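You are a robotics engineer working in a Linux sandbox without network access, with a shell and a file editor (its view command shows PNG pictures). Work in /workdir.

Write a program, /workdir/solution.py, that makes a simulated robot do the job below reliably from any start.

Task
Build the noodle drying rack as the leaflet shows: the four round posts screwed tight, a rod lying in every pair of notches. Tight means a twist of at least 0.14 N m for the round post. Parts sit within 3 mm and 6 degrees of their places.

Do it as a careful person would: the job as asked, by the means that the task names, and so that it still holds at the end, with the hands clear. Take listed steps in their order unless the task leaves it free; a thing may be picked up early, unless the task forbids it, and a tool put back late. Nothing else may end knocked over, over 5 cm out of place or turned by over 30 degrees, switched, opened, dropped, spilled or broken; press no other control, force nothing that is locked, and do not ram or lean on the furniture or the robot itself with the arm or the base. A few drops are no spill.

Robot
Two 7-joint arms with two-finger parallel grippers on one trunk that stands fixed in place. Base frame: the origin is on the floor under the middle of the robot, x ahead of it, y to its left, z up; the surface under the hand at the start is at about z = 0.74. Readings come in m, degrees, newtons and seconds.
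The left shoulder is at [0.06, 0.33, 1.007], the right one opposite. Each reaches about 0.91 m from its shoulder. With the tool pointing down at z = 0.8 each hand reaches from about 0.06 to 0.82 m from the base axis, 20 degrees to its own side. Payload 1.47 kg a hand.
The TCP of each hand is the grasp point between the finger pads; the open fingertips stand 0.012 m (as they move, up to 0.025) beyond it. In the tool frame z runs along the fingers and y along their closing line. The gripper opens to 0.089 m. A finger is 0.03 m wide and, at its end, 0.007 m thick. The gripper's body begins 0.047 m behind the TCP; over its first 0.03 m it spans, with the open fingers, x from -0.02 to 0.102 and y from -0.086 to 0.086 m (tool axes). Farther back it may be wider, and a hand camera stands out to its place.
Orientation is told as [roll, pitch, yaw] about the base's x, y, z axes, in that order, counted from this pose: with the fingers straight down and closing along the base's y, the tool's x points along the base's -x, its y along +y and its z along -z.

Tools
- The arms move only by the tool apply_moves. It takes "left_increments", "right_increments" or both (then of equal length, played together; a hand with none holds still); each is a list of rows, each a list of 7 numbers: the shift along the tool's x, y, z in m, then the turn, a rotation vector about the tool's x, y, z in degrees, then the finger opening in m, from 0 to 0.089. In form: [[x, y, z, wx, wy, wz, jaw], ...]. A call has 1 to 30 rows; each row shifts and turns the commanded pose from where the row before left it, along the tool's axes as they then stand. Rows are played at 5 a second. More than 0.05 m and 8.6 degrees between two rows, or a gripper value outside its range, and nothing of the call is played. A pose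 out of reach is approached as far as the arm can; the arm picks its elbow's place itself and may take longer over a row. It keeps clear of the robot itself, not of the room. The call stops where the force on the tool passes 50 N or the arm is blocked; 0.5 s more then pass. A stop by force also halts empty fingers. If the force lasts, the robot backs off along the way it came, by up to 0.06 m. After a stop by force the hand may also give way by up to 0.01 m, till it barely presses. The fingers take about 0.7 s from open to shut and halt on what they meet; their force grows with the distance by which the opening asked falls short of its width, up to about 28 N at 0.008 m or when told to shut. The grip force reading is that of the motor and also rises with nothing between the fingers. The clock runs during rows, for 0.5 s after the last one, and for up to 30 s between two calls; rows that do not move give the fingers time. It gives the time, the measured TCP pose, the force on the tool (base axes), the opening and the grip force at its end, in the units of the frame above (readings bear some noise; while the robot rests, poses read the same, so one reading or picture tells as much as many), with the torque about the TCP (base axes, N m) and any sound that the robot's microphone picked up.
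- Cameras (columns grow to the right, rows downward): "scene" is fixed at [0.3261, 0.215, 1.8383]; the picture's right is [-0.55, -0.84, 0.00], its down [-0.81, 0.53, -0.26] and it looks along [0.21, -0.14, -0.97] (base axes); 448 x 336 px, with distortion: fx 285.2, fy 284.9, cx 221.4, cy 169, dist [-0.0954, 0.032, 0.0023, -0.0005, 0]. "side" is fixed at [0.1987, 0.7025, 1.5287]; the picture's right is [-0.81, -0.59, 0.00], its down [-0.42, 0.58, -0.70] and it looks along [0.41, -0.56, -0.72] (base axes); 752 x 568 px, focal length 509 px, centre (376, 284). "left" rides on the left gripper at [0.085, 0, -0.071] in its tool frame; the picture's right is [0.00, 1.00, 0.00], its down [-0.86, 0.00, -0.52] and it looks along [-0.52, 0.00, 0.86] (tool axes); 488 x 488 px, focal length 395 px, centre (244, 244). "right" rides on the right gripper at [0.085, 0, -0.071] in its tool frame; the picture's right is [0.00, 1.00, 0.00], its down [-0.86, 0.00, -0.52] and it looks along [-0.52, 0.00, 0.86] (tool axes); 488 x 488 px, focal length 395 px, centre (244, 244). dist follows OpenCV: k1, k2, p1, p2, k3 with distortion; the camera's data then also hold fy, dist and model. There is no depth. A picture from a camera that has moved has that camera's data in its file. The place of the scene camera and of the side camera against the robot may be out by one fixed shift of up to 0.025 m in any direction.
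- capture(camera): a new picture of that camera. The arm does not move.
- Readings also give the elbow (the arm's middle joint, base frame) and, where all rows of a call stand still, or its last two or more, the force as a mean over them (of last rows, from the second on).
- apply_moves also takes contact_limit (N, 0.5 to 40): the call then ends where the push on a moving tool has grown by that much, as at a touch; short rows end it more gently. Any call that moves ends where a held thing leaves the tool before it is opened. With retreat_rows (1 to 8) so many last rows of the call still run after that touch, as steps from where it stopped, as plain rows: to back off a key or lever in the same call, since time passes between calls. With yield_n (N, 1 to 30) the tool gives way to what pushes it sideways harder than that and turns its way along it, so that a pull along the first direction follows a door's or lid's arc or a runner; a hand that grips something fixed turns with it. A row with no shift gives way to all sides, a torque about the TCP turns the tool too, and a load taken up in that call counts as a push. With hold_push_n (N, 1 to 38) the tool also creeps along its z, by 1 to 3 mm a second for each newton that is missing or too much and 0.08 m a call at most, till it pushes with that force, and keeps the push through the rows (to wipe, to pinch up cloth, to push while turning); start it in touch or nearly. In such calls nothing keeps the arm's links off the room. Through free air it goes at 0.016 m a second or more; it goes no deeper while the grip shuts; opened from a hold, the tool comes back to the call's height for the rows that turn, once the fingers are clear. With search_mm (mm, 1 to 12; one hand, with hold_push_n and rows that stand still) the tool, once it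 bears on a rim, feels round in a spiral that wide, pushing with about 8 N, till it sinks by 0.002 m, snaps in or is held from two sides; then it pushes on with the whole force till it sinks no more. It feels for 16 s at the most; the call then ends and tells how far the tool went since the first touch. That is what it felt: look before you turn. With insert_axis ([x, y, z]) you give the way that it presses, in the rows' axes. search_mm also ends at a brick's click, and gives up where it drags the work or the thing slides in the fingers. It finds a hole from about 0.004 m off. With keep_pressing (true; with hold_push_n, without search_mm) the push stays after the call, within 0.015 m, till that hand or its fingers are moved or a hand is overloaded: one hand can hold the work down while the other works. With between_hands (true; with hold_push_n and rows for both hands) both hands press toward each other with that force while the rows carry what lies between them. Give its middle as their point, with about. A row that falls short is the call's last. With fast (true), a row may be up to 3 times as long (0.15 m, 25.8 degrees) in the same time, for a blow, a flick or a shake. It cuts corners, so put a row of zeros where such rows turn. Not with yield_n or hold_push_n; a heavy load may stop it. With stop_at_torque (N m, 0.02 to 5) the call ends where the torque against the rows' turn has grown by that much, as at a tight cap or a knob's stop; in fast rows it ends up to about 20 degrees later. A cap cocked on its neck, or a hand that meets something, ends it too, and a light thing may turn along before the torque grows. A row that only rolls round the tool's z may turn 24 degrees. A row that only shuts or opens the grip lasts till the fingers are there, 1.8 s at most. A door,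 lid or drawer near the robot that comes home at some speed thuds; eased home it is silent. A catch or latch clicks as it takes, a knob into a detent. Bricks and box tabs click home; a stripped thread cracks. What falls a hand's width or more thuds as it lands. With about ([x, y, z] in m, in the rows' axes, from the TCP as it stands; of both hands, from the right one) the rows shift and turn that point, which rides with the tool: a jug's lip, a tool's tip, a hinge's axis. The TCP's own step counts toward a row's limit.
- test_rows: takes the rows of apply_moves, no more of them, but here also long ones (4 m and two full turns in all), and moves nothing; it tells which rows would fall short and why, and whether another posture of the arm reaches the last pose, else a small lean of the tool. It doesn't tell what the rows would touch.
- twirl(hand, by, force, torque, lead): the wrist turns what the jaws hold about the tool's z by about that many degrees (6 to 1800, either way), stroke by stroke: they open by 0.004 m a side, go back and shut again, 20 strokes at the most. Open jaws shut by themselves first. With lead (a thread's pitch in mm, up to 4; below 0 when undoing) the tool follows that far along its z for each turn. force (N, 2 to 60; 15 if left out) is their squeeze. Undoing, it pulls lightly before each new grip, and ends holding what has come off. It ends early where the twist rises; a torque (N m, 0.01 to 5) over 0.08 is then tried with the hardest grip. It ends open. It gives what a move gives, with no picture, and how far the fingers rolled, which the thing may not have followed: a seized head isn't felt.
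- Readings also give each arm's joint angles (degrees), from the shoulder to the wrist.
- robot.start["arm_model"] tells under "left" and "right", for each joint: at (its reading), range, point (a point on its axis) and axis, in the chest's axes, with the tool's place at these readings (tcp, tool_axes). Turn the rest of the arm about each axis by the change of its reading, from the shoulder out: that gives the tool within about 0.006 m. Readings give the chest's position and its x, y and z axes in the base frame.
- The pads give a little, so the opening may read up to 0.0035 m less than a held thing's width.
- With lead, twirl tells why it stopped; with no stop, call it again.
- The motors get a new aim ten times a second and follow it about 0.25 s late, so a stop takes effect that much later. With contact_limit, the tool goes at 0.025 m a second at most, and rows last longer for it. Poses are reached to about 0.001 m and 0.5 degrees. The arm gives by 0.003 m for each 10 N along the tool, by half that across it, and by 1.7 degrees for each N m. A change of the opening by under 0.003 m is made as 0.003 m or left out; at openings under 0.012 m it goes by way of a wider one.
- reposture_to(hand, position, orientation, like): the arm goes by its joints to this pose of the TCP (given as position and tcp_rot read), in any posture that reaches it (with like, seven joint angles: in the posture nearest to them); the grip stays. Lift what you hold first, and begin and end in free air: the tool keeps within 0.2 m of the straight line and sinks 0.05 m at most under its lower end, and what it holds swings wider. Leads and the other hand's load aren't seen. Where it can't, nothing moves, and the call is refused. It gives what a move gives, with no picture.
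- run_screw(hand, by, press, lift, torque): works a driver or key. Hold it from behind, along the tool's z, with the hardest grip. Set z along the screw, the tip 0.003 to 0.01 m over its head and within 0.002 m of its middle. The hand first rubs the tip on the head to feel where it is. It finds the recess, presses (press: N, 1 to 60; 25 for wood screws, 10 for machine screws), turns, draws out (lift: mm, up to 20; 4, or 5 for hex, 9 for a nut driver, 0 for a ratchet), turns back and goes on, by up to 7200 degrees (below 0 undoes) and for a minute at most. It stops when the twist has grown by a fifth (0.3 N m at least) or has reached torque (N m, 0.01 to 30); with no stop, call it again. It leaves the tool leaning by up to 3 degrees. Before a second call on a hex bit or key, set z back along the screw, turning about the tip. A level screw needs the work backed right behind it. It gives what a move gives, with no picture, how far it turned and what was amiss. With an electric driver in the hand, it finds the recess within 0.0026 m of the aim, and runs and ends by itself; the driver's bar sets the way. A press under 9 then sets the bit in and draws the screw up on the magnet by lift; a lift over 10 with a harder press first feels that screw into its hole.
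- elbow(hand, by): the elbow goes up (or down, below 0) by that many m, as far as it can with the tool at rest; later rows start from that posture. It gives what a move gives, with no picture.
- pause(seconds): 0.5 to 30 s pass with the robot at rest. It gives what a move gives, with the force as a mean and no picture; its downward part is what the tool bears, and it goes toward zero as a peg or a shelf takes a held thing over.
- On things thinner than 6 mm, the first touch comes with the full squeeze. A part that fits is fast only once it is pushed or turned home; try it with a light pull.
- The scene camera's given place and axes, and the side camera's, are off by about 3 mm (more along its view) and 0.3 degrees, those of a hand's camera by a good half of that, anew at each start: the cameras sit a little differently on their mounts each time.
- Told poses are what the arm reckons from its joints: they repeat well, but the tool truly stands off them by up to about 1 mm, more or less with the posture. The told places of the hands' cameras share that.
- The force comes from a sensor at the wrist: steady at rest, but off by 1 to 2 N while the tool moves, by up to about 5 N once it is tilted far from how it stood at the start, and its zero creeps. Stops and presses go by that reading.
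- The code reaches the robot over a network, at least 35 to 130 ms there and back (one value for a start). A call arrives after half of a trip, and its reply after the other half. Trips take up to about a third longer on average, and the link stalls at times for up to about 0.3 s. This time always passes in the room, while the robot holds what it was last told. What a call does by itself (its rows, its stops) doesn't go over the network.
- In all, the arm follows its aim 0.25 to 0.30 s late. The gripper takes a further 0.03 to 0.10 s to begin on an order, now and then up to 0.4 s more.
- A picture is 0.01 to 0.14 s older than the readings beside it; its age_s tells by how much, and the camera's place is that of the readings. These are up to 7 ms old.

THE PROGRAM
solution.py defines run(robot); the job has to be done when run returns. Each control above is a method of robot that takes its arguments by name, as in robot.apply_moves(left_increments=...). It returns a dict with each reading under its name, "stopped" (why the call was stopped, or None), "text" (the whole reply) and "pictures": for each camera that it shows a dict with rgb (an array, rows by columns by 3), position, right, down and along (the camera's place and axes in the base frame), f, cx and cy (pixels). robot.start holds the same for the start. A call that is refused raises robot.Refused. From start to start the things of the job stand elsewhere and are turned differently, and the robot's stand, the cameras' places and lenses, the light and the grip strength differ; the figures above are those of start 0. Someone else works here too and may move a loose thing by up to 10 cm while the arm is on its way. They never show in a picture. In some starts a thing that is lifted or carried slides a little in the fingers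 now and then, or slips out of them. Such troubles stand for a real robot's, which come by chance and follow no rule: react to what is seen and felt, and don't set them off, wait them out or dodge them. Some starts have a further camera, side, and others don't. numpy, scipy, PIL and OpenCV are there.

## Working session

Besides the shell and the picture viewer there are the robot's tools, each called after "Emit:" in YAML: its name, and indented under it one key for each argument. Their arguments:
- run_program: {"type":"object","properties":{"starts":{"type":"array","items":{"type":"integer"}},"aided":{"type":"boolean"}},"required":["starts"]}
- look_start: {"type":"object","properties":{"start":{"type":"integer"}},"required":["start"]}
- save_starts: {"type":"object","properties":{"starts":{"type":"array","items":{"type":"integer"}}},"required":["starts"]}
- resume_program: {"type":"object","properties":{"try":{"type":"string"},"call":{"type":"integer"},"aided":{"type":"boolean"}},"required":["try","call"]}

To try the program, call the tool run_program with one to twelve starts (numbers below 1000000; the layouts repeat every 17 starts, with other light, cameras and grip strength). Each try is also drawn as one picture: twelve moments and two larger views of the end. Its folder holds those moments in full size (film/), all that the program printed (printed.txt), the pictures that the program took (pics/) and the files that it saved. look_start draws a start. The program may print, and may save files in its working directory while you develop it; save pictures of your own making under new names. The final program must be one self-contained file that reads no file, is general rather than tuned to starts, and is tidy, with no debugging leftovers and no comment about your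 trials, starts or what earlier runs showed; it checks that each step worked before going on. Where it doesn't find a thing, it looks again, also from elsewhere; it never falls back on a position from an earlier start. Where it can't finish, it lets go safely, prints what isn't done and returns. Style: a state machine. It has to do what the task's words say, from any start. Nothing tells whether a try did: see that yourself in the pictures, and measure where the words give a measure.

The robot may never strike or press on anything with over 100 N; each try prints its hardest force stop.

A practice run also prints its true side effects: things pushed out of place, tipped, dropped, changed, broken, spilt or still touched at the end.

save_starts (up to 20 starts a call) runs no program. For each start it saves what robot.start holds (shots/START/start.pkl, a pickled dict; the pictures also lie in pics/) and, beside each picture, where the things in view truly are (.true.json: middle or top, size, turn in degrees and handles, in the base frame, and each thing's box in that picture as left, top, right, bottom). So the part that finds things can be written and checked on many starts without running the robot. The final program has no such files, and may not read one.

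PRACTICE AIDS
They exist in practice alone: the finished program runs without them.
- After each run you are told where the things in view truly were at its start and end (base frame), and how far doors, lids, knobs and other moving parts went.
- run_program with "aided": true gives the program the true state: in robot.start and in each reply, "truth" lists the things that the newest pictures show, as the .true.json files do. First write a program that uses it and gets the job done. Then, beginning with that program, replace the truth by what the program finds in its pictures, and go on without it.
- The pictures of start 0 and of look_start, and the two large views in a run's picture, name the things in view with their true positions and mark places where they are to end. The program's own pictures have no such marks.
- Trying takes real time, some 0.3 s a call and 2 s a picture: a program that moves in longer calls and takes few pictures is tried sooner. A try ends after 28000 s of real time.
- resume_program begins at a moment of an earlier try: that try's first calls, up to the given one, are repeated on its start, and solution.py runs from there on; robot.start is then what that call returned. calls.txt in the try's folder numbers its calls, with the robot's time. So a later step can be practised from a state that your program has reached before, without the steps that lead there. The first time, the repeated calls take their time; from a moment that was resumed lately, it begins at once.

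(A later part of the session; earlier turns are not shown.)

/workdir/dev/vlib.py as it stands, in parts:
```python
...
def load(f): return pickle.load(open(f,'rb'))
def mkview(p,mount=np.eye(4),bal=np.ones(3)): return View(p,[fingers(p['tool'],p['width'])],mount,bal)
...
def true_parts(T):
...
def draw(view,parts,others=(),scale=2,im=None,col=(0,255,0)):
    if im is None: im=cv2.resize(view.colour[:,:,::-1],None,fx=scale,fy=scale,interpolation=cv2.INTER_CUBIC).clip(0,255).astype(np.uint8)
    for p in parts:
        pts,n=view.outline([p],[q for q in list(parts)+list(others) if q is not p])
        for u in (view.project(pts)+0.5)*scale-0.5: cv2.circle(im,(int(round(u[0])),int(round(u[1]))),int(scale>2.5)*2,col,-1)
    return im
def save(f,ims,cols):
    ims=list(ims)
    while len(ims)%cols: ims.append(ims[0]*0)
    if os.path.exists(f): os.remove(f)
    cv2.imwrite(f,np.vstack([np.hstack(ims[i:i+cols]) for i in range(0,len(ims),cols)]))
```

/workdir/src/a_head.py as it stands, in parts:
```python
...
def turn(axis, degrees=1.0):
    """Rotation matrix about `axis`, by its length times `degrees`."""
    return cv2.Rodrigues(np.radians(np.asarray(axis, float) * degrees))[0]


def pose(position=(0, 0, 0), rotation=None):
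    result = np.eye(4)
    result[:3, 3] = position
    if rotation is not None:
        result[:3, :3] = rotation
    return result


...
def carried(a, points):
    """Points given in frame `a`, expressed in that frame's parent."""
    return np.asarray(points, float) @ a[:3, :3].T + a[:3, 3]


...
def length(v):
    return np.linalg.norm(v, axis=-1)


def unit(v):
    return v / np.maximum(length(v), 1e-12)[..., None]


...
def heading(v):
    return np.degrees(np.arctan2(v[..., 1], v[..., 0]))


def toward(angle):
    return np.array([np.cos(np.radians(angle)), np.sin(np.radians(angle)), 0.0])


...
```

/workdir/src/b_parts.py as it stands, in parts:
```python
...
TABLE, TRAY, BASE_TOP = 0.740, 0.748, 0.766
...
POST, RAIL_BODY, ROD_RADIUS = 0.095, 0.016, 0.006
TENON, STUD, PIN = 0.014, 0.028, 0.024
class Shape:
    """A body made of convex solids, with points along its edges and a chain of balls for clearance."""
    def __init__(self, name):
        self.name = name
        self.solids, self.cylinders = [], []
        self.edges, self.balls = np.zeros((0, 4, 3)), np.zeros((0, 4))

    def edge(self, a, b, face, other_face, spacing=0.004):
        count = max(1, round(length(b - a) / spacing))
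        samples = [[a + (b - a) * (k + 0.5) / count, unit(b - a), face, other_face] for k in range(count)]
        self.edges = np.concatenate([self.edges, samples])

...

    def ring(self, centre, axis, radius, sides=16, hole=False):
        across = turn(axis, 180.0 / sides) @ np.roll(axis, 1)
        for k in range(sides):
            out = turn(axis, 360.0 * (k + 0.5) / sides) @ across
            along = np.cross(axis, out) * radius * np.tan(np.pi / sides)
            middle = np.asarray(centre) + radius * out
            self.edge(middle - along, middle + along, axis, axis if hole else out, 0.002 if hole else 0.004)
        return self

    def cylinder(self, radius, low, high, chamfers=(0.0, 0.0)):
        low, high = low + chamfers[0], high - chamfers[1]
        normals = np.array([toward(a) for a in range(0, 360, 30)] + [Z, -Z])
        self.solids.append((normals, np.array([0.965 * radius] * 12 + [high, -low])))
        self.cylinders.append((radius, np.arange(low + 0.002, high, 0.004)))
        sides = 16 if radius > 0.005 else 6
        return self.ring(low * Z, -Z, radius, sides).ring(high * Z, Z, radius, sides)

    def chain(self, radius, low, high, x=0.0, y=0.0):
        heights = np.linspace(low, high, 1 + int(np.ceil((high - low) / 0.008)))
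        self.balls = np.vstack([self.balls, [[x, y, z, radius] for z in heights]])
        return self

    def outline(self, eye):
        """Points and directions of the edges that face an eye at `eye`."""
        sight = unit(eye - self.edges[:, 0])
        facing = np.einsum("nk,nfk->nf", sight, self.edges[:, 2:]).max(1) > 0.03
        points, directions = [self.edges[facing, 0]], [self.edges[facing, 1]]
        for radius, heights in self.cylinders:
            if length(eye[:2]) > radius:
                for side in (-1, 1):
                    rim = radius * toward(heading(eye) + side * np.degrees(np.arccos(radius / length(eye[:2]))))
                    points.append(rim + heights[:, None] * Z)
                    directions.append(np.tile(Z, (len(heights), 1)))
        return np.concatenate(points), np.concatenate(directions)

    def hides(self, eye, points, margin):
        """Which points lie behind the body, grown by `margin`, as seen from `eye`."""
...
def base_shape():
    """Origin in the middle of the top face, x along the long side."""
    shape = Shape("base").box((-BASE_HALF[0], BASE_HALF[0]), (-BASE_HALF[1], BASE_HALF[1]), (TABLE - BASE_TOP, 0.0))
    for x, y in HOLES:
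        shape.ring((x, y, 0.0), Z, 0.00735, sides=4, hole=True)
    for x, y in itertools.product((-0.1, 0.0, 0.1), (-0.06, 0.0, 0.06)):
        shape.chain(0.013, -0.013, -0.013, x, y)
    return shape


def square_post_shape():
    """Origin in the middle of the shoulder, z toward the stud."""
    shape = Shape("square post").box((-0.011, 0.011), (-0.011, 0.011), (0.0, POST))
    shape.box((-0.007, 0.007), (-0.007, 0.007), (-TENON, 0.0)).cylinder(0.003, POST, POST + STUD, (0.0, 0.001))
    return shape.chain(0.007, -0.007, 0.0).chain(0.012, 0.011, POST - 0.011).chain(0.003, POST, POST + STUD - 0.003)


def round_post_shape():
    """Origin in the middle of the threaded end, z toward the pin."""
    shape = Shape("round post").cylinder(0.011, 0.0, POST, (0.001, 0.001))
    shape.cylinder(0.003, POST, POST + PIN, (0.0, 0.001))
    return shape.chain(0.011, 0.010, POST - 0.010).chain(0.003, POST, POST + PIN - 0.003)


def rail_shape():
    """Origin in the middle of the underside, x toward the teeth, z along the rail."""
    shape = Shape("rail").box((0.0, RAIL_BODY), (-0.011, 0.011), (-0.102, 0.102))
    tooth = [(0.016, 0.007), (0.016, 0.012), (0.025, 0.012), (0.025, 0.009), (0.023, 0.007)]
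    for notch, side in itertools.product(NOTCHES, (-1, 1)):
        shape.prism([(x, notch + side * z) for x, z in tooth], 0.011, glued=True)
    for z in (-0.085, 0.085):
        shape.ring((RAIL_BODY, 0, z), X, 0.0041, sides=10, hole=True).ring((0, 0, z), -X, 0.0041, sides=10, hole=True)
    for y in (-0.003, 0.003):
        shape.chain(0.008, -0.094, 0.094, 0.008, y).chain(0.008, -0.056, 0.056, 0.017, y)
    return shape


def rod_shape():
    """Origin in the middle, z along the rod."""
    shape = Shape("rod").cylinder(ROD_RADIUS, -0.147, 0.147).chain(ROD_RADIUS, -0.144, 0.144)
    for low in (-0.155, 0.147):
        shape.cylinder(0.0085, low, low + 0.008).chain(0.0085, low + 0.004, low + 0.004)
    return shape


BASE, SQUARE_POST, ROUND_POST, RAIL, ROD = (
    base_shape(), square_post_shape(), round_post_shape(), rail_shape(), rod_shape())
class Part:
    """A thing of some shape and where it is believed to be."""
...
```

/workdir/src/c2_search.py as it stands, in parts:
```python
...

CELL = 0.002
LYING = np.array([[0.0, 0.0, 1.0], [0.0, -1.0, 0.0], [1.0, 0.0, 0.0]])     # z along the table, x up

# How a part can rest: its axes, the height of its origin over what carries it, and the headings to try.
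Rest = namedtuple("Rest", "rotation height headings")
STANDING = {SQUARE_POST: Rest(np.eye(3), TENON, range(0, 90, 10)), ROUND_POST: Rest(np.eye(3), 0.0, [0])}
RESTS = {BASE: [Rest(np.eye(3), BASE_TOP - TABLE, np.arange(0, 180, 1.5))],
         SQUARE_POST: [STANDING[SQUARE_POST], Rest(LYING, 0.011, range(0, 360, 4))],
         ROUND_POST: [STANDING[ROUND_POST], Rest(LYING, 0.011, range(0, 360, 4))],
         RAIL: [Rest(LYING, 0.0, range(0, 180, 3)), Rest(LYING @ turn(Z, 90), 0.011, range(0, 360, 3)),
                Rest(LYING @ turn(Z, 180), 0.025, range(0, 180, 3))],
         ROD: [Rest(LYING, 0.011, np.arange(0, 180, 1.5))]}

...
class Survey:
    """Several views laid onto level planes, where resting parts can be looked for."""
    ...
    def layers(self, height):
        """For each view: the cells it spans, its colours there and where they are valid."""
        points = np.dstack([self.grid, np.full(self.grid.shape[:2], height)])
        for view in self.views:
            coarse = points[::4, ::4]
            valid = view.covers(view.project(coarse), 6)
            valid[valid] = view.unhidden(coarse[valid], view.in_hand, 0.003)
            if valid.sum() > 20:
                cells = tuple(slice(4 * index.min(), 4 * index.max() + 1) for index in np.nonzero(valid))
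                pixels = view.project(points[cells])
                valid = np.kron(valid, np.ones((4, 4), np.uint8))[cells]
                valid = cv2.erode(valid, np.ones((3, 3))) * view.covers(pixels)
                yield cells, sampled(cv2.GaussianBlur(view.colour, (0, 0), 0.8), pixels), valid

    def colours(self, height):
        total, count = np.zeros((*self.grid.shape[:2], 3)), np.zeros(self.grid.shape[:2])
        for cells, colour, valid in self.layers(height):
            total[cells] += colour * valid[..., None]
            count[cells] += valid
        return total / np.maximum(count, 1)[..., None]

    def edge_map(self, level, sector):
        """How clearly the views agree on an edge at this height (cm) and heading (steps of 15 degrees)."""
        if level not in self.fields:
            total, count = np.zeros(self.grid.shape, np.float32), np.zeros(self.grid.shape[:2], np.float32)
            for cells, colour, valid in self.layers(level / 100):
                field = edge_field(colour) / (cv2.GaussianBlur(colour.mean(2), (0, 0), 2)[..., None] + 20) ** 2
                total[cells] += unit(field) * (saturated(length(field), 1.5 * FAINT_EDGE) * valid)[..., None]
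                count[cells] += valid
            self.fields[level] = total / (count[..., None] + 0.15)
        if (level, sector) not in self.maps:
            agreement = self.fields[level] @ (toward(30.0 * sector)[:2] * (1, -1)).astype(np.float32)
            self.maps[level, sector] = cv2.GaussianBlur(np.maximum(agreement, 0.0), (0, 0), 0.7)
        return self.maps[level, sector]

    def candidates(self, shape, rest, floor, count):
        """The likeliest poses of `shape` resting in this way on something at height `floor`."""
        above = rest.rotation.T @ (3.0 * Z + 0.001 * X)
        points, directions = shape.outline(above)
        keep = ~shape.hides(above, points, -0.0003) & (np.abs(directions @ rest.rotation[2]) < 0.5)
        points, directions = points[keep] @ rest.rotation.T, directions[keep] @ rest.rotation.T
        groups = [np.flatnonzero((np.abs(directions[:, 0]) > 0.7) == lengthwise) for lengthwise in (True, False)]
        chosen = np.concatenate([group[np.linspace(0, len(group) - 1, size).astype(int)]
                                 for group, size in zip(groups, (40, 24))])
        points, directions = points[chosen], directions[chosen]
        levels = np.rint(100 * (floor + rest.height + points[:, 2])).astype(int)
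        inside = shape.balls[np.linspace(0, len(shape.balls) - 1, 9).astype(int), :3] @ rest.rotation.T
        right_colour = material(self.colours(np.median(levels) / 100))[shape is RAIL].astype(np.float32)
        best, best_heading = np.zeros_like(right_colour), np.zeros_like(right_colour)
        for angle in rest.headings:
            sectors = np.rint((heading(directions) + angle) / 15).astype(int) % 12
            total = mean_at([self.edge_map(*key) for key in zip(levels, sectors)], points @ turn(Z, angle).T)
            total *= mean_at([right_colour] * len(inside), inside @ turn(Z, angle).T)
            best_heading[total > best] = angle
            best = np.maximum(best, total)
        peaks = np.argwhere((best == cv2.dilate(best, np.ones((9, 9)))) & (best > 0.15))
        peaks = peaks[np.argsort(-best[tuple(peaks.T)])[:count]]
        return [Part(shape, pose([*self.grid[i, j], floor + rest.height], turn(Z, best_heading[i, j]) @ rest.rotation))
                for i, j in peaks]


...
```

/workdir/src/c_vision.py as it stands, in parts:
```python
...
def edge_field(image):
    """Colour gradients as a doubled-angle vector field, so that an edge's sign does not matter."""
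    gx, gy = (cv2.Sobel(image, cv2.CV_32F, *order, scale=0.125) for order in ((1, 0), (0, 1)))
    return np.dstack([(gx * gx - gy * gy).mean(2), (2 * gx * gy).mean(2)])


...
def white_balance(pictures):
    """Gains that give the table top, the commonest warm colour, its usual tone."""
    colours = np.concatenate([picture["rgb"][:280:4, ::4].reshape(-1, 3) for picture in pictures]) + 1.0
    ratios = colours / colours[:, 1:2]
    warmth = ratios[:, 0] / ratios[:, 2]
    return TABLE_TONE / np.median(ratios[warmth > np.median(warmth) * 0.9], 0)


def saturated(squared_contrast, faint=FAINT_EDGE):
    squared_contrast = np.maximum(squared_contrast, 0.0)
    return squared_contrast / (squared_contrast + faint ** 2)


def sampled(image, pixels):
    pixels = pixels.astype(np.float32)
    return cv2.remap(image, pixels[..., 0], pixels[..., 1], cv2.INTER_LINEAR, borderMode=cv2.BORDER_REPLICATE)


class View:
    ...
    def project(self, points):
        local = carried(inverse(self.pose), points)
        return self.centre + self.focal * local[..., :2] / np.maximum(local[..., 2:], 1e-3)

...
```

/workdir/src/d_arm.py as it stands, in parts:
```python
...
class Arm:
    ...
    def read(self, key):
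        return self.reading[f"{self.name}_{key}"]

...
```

View /workdir/v/a.png

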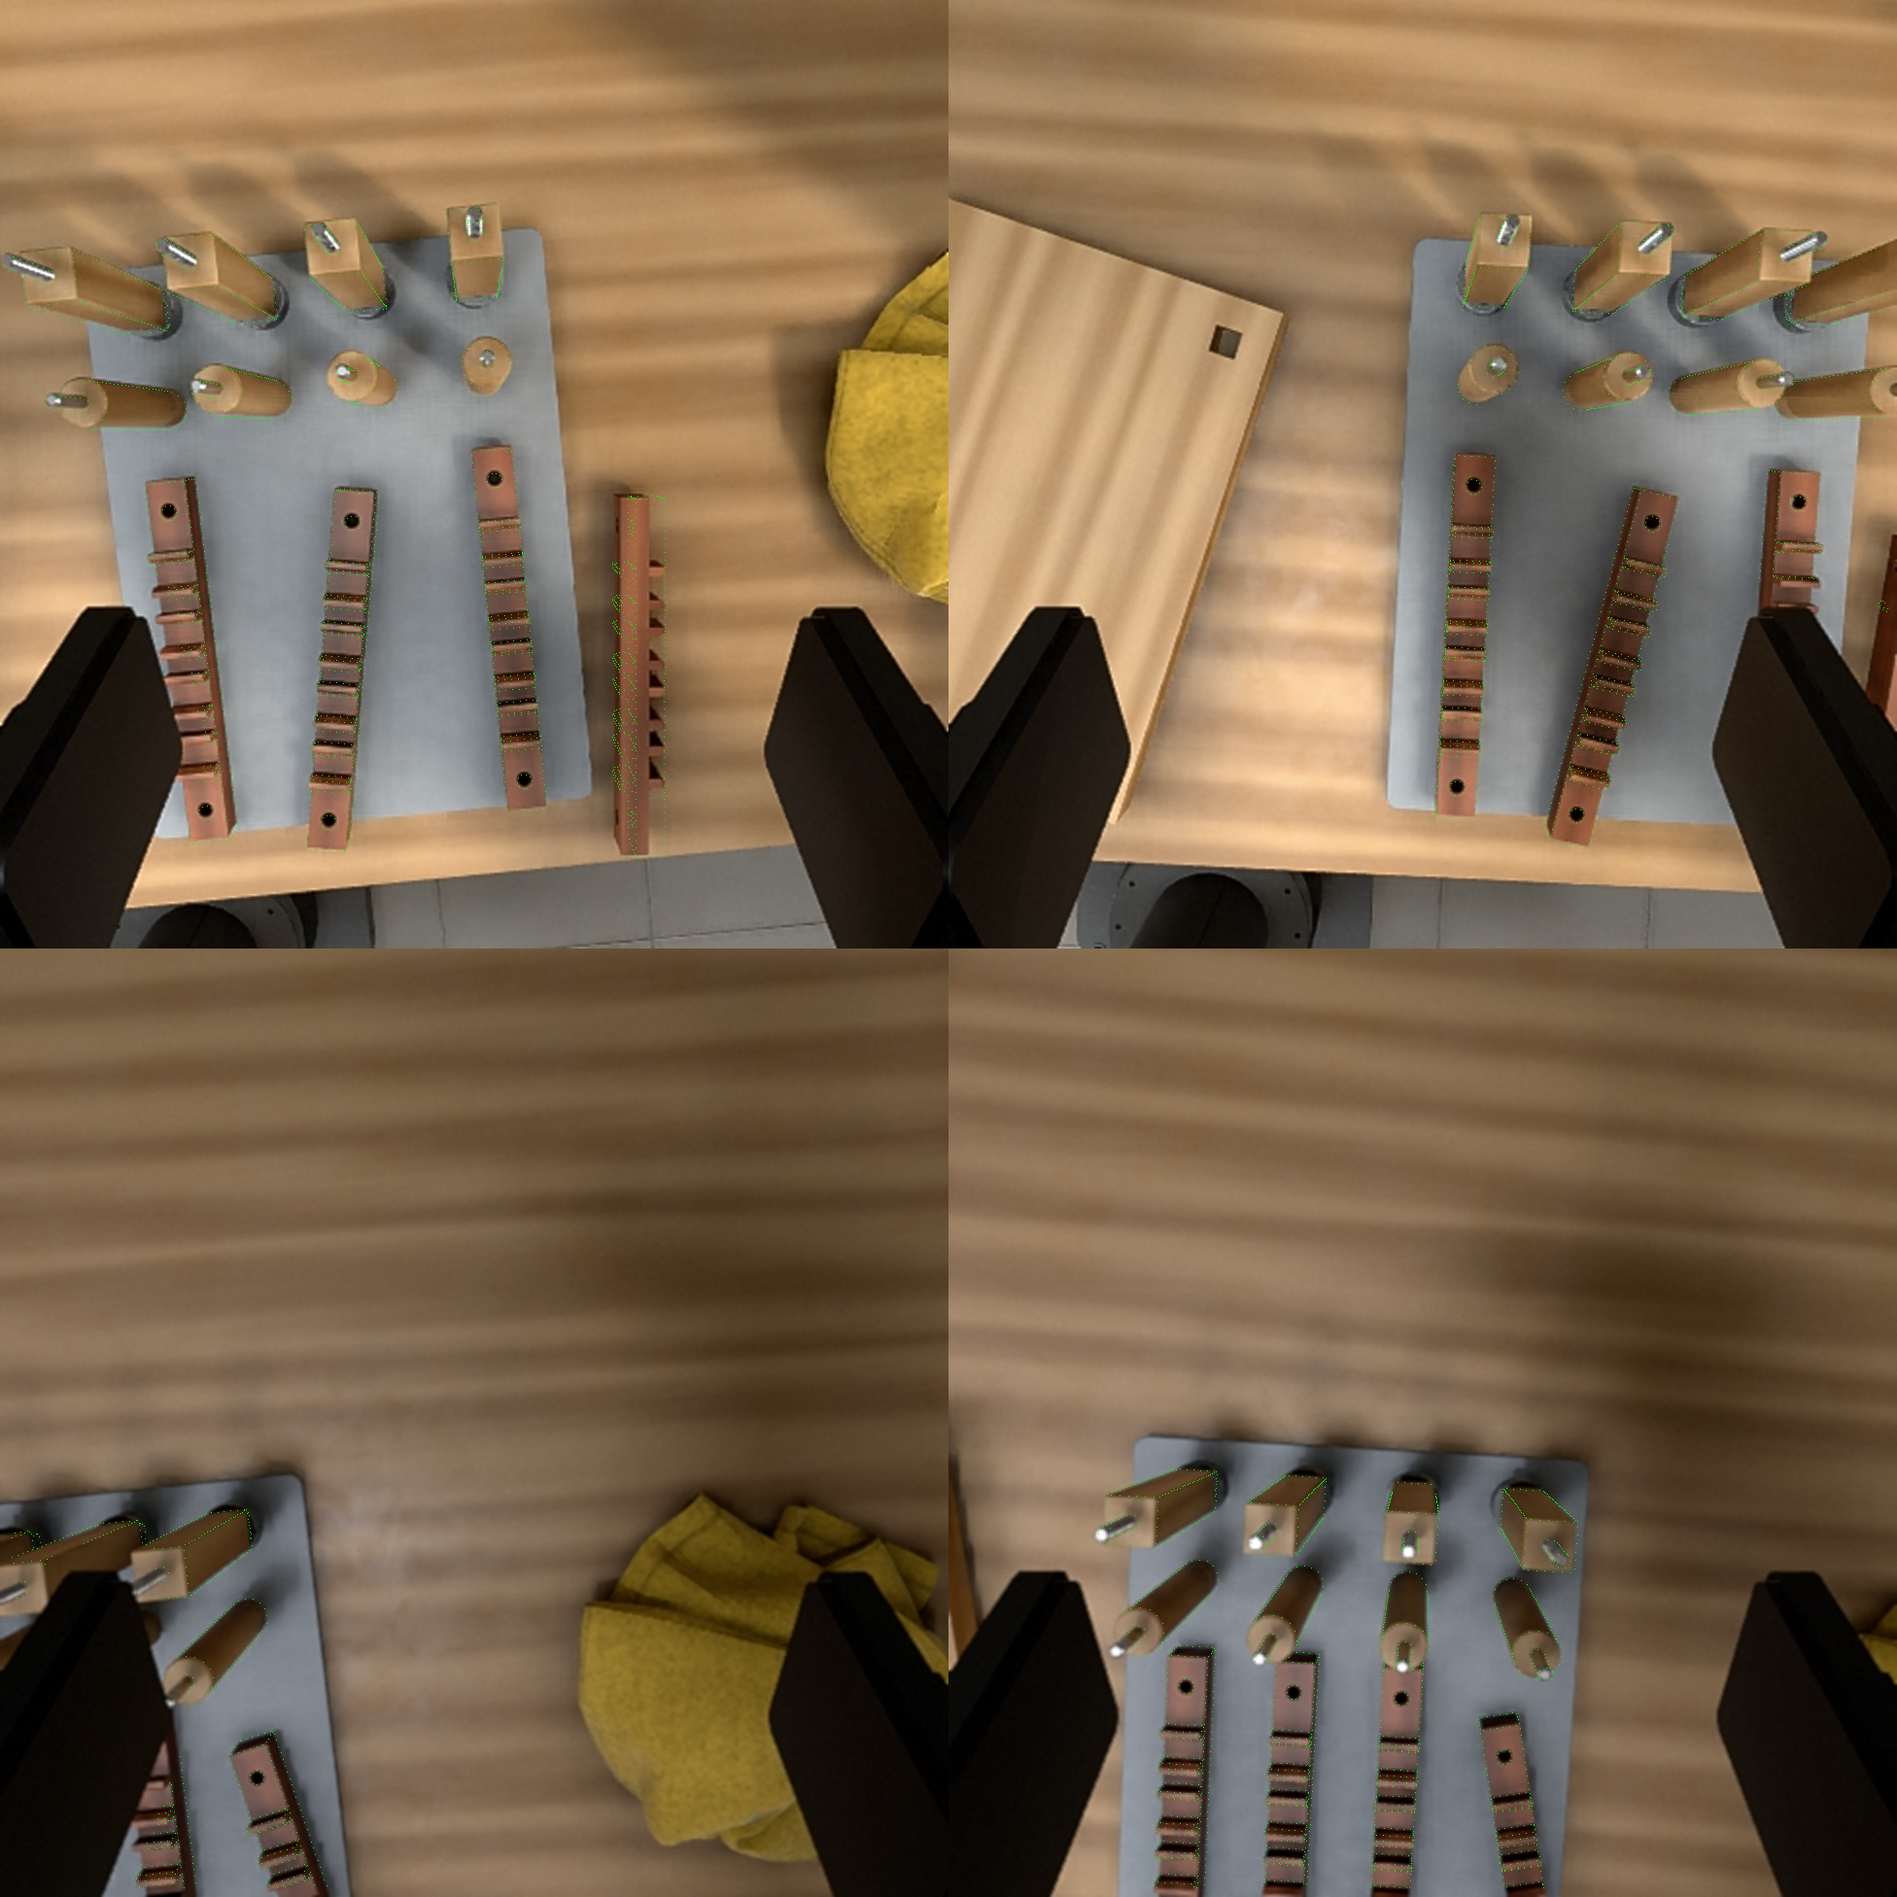

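```bash
cd /workdir; cat > dev/t8.py <<'E'
exec(open('/workdir/dev/vlib.py').read())
M=load('dev/mounts.pkl'); ims=[]
for s in [int(a) for a in sys.argv[1:]]:
    D=load(f'runs/015_start{s}/data.pkl'); P0=true_parts(D['truth']); t=time.time()
    sv=[p for p in D['views'] if p['tag']=='survey']; B={a:white_balance([p for p in sv if p['arm']==a]) for a in('left','right')}
    R=[p for p in P0 if p.shape is ROD]
    for i in (2,):
      v=mkview(sv[i],M[s,'left'],B['left'])
      im=cv2.resize(v.colour[:,:,::-1],None,fx=8,fy=8,interpolation=cv2.INTER_CUBIC).clip(0,255).astype(np.uint8); raw=im.copy()
      im=draw(v,R,scale=8,im=im)
      for e in (-0.15,0.15):
        u=(v.project(carried(R[3].pose,[0,0,e]))*8).astype(int); u=np.clip(u,200,488*8-200)
        ims+=[raw[u[1]-150:u[1]+150,u[0]-200:u[0]+200],im[u[1]-150:u[1]+150,u[0]-200:u[0]+200]]
save('v/a.png',ims,4)
E
python3 dev/t8.py 1 4 2 7
```

```text
(no output)
```

View /workdir/v/a.png

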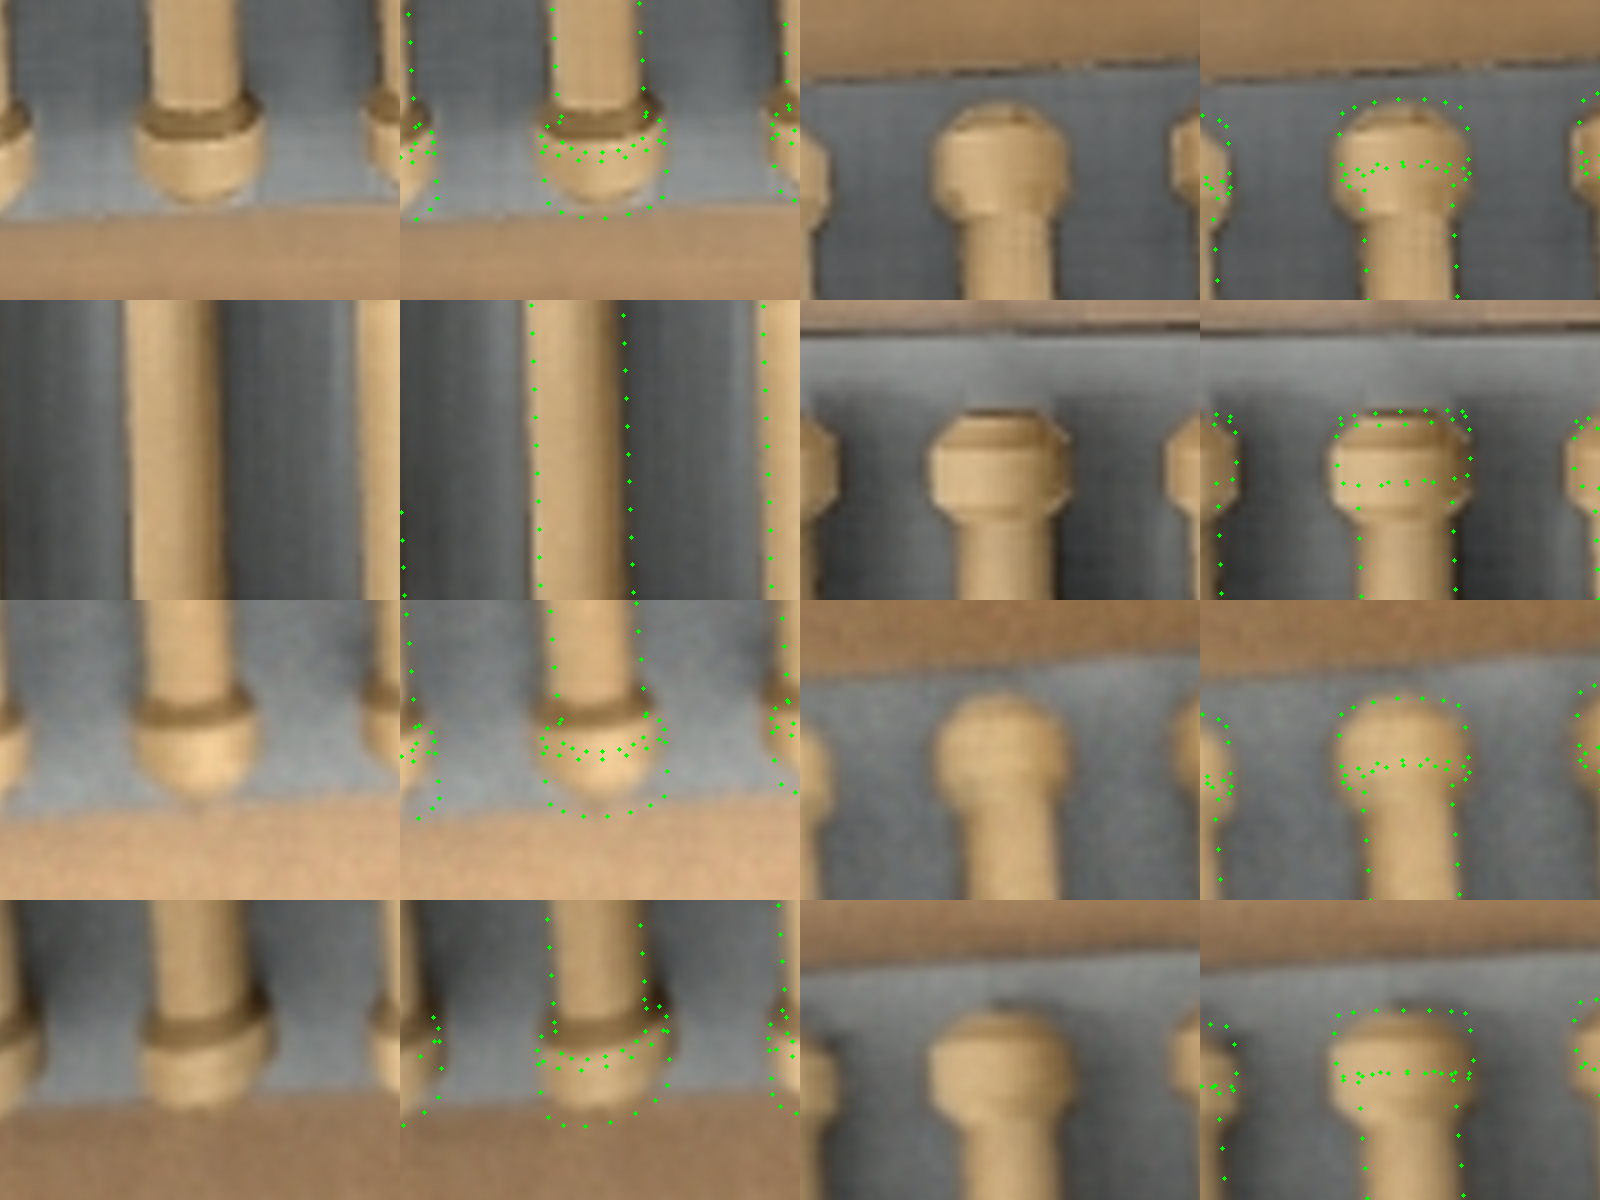

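```bash
cd /workdir; python3 - <<'E'
import re
s=open('src/b_parts.py').read()
old=s[s.index("    def ring("):s.index("    def chain(")]
new='''    def ring(self, centre, axis, radius, sides, slopes=(90.0, 90.0)):
        """A round edge between two faces whose normals rise toward `axis` by these angles."""
        across = turn(axis, 180.0 / sides) @ np.roll(axis, 1)
        for k in range(sides):
            out = turn(axis, 360.0 * (k + 0.5) / sides) @ across
            along = np.cross(axis, out) * radius * np.tan(np.pi / sides)
            middle = np.asarray(centre) + radius * out
            faces = [toward(slope)[0] * out + toward(slope)[1] * axis for slope in slopes]
            self.edge(middle - along, middle + along, *faces, spacing=0.003)
        return self

    def lathe(self, *profile):
        """A convex solid turned about z, from (radius, height) points in rising order."""
        profile = np.array(profile)
        slopes = [-90.0, *(heading(np.diff(profile, axis=0)) - 90.0), 90.0]
        normals, offsets = [-Z, Z], [-profile[0, 1], profile[-1, 1]]
        for (radius, height), below, above in zip(profile, slopes, slopes[1:]):
            self.ring(height * Z, Z, radius, 16 if radius > 0.005 else 6, (below, above))
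        for low, high, slope in zip(profile, profile[1:], slopes[1:]):
            out, up, _ = toward(slope)
            normals += [out * toward(angle) + up * Z for angle in range(0, 360, 30)]
            offsets += [0.965 * low[0] * out + low[1] * up] * 12
            count = max(1, round(length(high - low) / 0.004))
            self.flanks += [(*(low + (high - low) * (k + 0.5) / count), out, up) for k in range(count)]
        self.solids.append((np.array(normals), np.array(offsets)))
        return self

'''
s=s.replace(old,new)
s=s.replace("self.solids, self.cylinders = [], []","self.solids, self.flanks = [], []")
old=s[s.index("        for radius, heights in self.cylinders:"):s.index("        return np.concatenate(points), np.concatenate(directions)")]
new='''        radius, height, out, up = np.reshape(self.flanks, (-1, 4, 1)).transpose(1, 0, 2)
        cosine = (radius * out + (height - eye[2]) * up) / (out * length(eye[:2]) + 1e-9)
        grazed = np.abs(cosine[:, 0]) < 1.0
        for side in (-1, 1):
            ahead = toward(heading(eye))
            rim = cosine * ahead + side * np.sqrt(np.maximum(1 - cosine ** 2, 0.0)) * np.cross(Z, ahead)
            points.append((radius * rim + height * Z)[grazed])
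            directions.append((out * Z - up * rim)[grazed])
'''
s=s.replace(old,new)
s=s.replace('0.00735, sides=4, hole=True)','0.00735, 4)').replace('0.0041, sides=10, hole=True)','0.0041, 10)')
s=s.replace('.cylinder(0.003, POST, POST + STUD, (0.0, 0.001))','.lathe((0.003, POST), (0.003, POST + STUD - 0.001))')
s=s.replace('.cylinder(0.011, 0.0, POST, (0.001, 0.001))','.lathe((0.011, 0.001), (0.011, POST - 0.001))')
s=s.replace('shape.cylinder(0.003, POST, POST + PIN, (0.0, 0.001))','shape.lathe((0.003, POST), (0.003, POST + PIN - 0.001))')
old=s[s.index("def rod_shape"):s.index("BASE, SQUARE_POST, ROUND_POST, RAIL, ROD = (")]
new='''def rod_shape(h=(0.143, 0.1455, 0.1515, 0.155, 0.0055)):
    """Origin in the middle, z along the rod."""
    head = [(ROD_RADIUS, h[0]), (0.0085, h[1]), (0.0085, h[2]), (h[4], h[3])]
    shape = Shape("rod").lathe((ROD_RADIUS, -h[0]), (ROD_RADIUS, h[0])).chain(ROD_RADIUS, -0.140, 0.140)
    shape.lathe(*head).lathe(*[(radius, -height) for radius, height in reversed(head)])
    return shape.chain(0.0085, -0.148, -0.148).chain(0.0085, 0.148, 0.148)


'''
s=s.replace(old,new)
open('src/b_parts.py','w').write(s)
E
cat > dev/t9.py <<'E'
exec(open('/workdir/dev/vlib.py').read())
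M=load('dev/mounts.pkl'); data=[]
for s in (1,2,4,7,9,10,14,16):
    D=load(f'runs/015_start{s}/data.pkl'); P0=true_parts(D['truth'])
    sv=[p for p in D['views'] if p['tag']=='survey' and p['arm']=='left']; B=white_balance(sv)
    V=[mkview(p,M[s,'left'],B) for p in sv[1:4]+[p for p in D['views'] if p['tag']=='rod']]
    data.append((V,[p for p in P0 if p.shape is ROD][1:6:2]))
def ev(h,verbose=False):
    sh=rod_shape(h); sc=[]
    for V,R in data:
        for r in R:
            p=Part(sh,r.pose); f=fit([p],V,[],pose(p.middle),[.002,.002,.002,0,.3,.3]); q=Part(sh,f.motion@p.pose)
            if verbose: print(round(f.score,2),(q.middle-p.middle)*1000)
            for e in(-.15,.15):
                g=fit([q],V,[],pose(carried(q.pose,[0,0,e])),[.00001]*3+[0,0,0],within=0.016)
                if g.seen: sc.append(g.score)
    return np.mean(sc)
h=np.array([0.143, 0.1455, 0.1515, 0.155, 0.0055]); b=ev(h); print(b)
for st in (0.001,0.0005):
  for i in range(5):
    for d in(st,-st):
        while True:
            g=h.copy(); g[i]+=d; v=ev(g)
            if v>b: h,b=g,v; print(h,b,flush=True)
            else: break
ev(h,True)
E
time python3 dev/t9.py
```

```text
0.459655565610473
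[0.142  0.1455 0.1515 0.155  0.0055] 0.5101803879844654
[0.141  0.1455 0.1515 0.155  0.0055] 0.5171138911631287
[0.141  0.1445 0.1515 0.155  0.0055] 0.5576108045645692
[0.141  0.1445 0.1515 0.155  0.0045] 0.5589302819911263
[0.1415 0.1445 0.1515 0.155  0.0045] 0.5642262098148387
[0.1415 0.144  0.1515 0.155  0.0045] 0.5658472101640514
0.81 [0.1578 0.7731 0.1078]
0.8 [ 0.2092  0.5894 -0.1328]
0.8 [0.1279 0.3631 0.1531]
0.66 [1.4497 1.1317 0.4358]
0.65 [ 1.3316  1.0766 -0.0227]
0.66 [1.1372 0.8256 0.3731]
0.71 [0.8064 0.5054 1.0553]
0.71 [0.5853 0.6241 0.9767]
0.68 [1.052  0.7308 0.7737]
0.64 [-0.2433  0.6959 -0.1845]
0.66 [-0.1804  0.511  -0.431 ]
0.59 [-0.0448 -0.0378 -0.1544]
0.6 [-1.3722  0.9968 -1.2467]
0.59 [-1.4152  0.5249 -1.8841]
0.58 [-1.1548  0.0139 -1.0476]
0.59 [ 0.499  -0.7114  0.3806]
0.6 [ 0.5812 -0.9807 -0.1497]
0.54 [ 0.5461 -1.26   -0.0062]
0.78 [-0.4248  0.6386 -0.1351]
0.79 [-0.4292 -0.496  -0.1508]
0.71 [-0.5349 -0.5682 -0.2442]
0.78 [-0.3198 -0.8236  1.3124]
0.74 [-0.2512 -0.7901  1.2845]
0.73 [-0.2007 -0.7846  0.5923]
real	0m54.105s
user	1m44.915s
sys	0m0.615s
```

```bash
cd /workdir; python3 - <<'E'
s=open('src/b_parts.py').read()
old=s[s.index("def rod_shape"):s.index("BASE, SQUARE_POST, ROUND_POST, RAIL, ROD = (")]
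new='''def rod_shape():
    """Origin in the middle, z along the rod."""
    head = [(ROD_RADIUS, 0.1418), (0.0085, 0.144), (0.0085, 0.1515), (0.005, 0.155)]
    shape = Shape("rod").lathe((ROD_RADIUS, -0.1418), (ROD_RADIUS, 0.1418)).chain(ROD_RADIUS, -0.140, 0.140)
    shape.lathe(*head).lathe(*[(radius, -height) for radius, height in reversed(head)])
    return shape.chain(0.0085, -0.148, -0.148).chain(0.0085, 0.148, 0.148)


'''
s=s.replace(old,new)
open('src/b_parts.py','w').write(s)

s=open('src/c2_search.py').read()
s=s.replace("yield cells, sampled(cv2.GaussianBlur(view.colour, (0, 0), 0.8), pixels), valid","yield view, cells, sampled(cv2.GaussianBlur(view.colour, (0, 0), 0.8), pixels), valid")
s=s.replace("        for cells, colour, valid in self.layers(height):","        for _, cells, colour, valid in self.layers(height):")
old=s[s.index("    def edge_map("):s.index("        levels = np.rint(100")]
new='''    def edge_map(self, level, sector):
        """How clearly the views agree on an edge at this height (cm), by heading (steps of 15 degrees) or UPRIGHT."""
        if level not in self.fields:
            total, count = np.zeros((*self.grid.shape[:2], 3), np.float32), np.zeros(self.grid.shape[:2], np.float32)
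            for view, cells, colour, valid in self.layers(level / 100):
                field = edge_field(colour) / (cv2.GaussianBlur(colour.mean(2), (0, 0), 2)[..., None] + 20) ** 2
                field = unit(field) * (saturated(length(field), 1.5 * FAINT_EDGE) * valid)[..., None]
                away = 2 * np.radians(heading(self.grid[cells] - view.pose[:2, 3]))
                total[cells] += np.dstack([field, field[..., 0] * np.cos(away) - field[..., 1] * np.sin(away)])
                count[cells] += valid
            self.fields[level] = total / (count[..., None] + 0.3)
        if (level, sector) not in self.maps:
            wanted = Z if sector == UPRIGHT else toward(-30.0 * sector)
            agreement = self.fields[level] @ wanted.astype(np.float32)
            self.maps[level, sector] = cv2.GaussianBlur(np.maximum(agreement, 0.0), (0, 0), 0.7)
        return self.maps[level, sector]

    def candidates(self, shape, rest, floor, count):
        """The likeliest poses of `shape` resting in this way on something at height `floor`."""
        above = rest.rotation.T @ (3.0 * Z + 0.001 * X)
        points, directions = shape.outline(above)
        keep = ~shape.hides(above, points, -0.0003) & (np.abs(directions @ rest.rotation[2]) < 0.5)
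        points, directions = points[keep] @ rest.rotation.T, directions[keep] @ rest.rotation.T
        groups = [np.flatnonzero((np.abs(directions[:, 0]) > 0.7) == lengthwise) for lengthwise in (True, False)]
        chosen = np.concatenate([group[np.linspace(0, len(group) - 1, size).astype(int)]
                                 for group, size in zip(groups, (40, 24))])
        points, directions = points[chosen], directions[chosen]
        if rest is STANDING[SQUARE_POST]:
            corners = list(itertools.product((-0.011, 0.011), (-0.011, 0.011), np.arange(0.01, POST, 0.02)))
            points, directions = np.vstack([points[::3], corners * 2]), np.vstack([directions[::3], [Z] * 40])
'''
s=s.replace(old,new)
s=s.replace("            sectors = np.rint((heading(directions) + angle) / 15).astype(int) % 12\n",
"            sectors = np.rint((heading(directions) + angle) / 15).astype(int) % 12\n            sectors[directions[:, 2] > 0.9] = UPRIGHT\n")
s=s.replace("CELL = 0.002\n","CELL = 0.002\nUPRIGHT = -1\n")
s=s.replace("& (best > 0.15))","& (best > 0.1))")
s=s.replace("ROD: [Rest(LYING, 0.011, np","ROD: [Rest(LYING, 0.012, np")
open('src/c2_search.py','w').write(s)
E
cat > dev/t7.py <<'E'
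exec(open('/workdir/dev/vlib.py').read())
M=load('dev/mounts.pkl'); ims=[]
for s in [int(a) for a in sys.argv[1:]]:
    D=load(f'runs/015_start{s}/data.pkl'); P0=true_parts(D['truth']); t=time.time()
    sv=[p for p in D['views'] if p['tag']=='survey']; B={a:white_balance([p for p in sv if p['arm']==a]) for a in('left','right')}
    S=Survey([mkview(p,M[s,p['arm']],B[p['arm']]) for p in sv])
    for shape in (SQUARE_POST,ROUND_POST,ROD,RAIL):
        t=time.time()
        C=S.candidates(shape,RESTS[shape][0],TRAY-0.001,22)
        print(s,shape.name,len(C),'%.1fs'%(time.time()-t),' '.join( '%.0f'%(min(length(p.middle-o.middle) for o in P0 if o.shape is shape)*1000) for p in C))
E
python3 dev/t7.py 1 2 4 5 7 9 10 14 15 16
```

```text
1 square post 22 1.7s 1 601 550 180 1 933 876 560 4 913 53 28 570 875 506 56 235 544 145 590 1 185
1 round post 22 0.3s 1 2 882 916 1 527 841 852 38 98 82 138 37 2 846 158 144 461 898 118 56 525
1 rod 22 1.3s 3 3 3 31 3 3 3 3 13 13 40 25 25 25 25 75 61 25 56 68 47 49
1 rail 22 0.6s 1 2 2 20 20 34 34 16 16 48 34 34 33 20 48 39 48 50 68 55 73 70
2 square post 22 1.6s 548 2 551 1 2 2 554 909 604 874 933 175 55 564 25 58 214 589 51 873 228 55
2 round post 22 0.3s 2 1 2 914 841 882 1 38 862 22 880 844 898 462 423 861 55 484 909 77 56 649
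2 rod 22 1.3s 32 4 4 16 35 3 18 3 3 13 3 13 34 3 20 11 12 40 24 13 13 24
2 rail 22 0.6s 2 2 2 20 16 36 1 36 16 16 18 48 34 48 17 32 35 17 50 31 52 68
4 square post 22 1.7s 647 1 1 59 639 1 654 25 485 627 2 355 631 676 668 499 51 590 595 51 400 618
4 round post 22 0.3s 1 1 2 1 792 22 457 507 493 483 790 667 16 68 496 555 781 513 517 685 514 578
4 rod 22 1.3s 4 3 32 13 4 4 10 4 15 6 4 29 16 43 48 49 34 45 56 46 51 47
4 rail 22 0.6s 2 1 2 20 1 20 36 22 36 38 18 32 39 32 32 14 52 46 31 72 50 62
5 square post 22 1.7s 1 2 2 2 533 594 456 614 23 528 45 55 39 20 21 906 573 59 538 597 29 615
5 round post 22 0.3s 1 1 2 2 916 669 617 916 664 526 81 35 25 895 520 897 546 341 594 553 520 21
5 rod 22 1.3s 3 3 32 3 3 3 3 33 13 13 13 47 45 57 69 47 45 47 47 59 55 45
5 rail 22 0.6s 1 2 18 1 36 20 34 32 18 36 36 18 34 8 54 66 68 27 54 42 21 70
7 square post 22 1.7s 1 1 613 1 2 596 453 312 430 486 422 51 279 252 434 605 576 18 57 262 22 610
7 round post 22 0.3s 2 1 1 1 423 350 441 794 657 57 432 53 566 377 656 577 269 488 544 65 452 206
7 rod 22 1.3s 3 3 3 3 4 32 3 17 17 17 3 17 17 17 36 19 39 49 17 49 61 15
7 rail 22 0.6s 1 2 1 1 20 20 36 34 21 35 19 37 32 34 33 17 33 64 49 68 45 65
9 square post 22 1.6s 534 2 583 2 898 58 58 17 2 530 909 890 2 27 688 684 191 875 874 494 865 50
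9 round post 22 0.3s 2 2 848 2 833 2 152 618 255 906 834 876 857 826 444 283 858 889 283 49 612 261
9 rod 22 1.3s 4 4 4 13 13 4 5 13 4 13 32 4 45 17 65 47 55 37 51 41 41 43
9 rail 22 0.6s 2 3 2 18 19 18 2 32 38 35 17 46 18 33 38 50 19 33 53 67 67 70
10 square post 22 1.7s 665 685 681 1 675 1 518 476 684 58 690 646 17 1 205 700 517 504 1 31 681 638
10 round post 22 0.4s 3 1 1 1 666 804 801 20 790 407 807 848 593 823 22 592 57 258 566 415 633 826
10 rod 22 1.3s 3 3 3 4 4 15 15 4 3 34 15 15 13 35 39 39 79 25 39 39 25 39
10 rail 22 0.6s 1 2 2 2 18 18 16 34 32 16 34 32 18 16 18 34 18 34 34 46 36 50
14 square post 22 1.7s 682 692 689 663 679 675 651 555 1 704 1 695 53 203 663 1 485 649 17 509 512 660
14 round post 22 0.3s 3 2 3 801 827 1 454 22 447 673 439 59 164 803 827 306 872 373 514 612 792 52
14 rod 22 1.3s 4 4 4 4 3 33 4 4 14 14 15 15 14 13 41 43 40 44 46 36 58 49
14 rail 22 0.6s 2 2 1 1 14 18 16 34 14 32 18 34 18 46 18 36 46 38 36 36 46 52
15 square post 22 1.7s 2 2 2 192 885 528 764 872 20 483 20 539 1 176 23 51 195 69 28 905 51 443
15 round post 22 0.3s 3 2 874 1 2 821 172 872 362 381 30 832 583 608 858 535 884 812 558 557 586 37
15 rod 22 1.3s 4 4 4 4 4 15 4 3 15 62 15 19 15 15 49 49 47 51 49 67 73 49
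15 rail 22 0.6s 3 2 2 1 20 20 36 36 14 17 19 32 37 34 19 16 37 33 35 45 51 52
16 square post 22 1.8s 598 1 3 557 1 4 872 909 931 561 544 556 182 553 534 25 873 58 30 55 934 570
16 round post 22 0.3s 2 2 880 2 839 916 2 100 140 60 56 36 84 907 880 842 118 57 543 653 22 600
16 rod 22 1.3s 32 4 4 4 9 3 3 4 9 3 14 15 14 16 14 21 38 13 49 32 40 42
16 rail 22 0.6s 2 1 1 14 1 14 30 17 19 33 46 34 15 38 31 35 19 52 49 50 37 74
```

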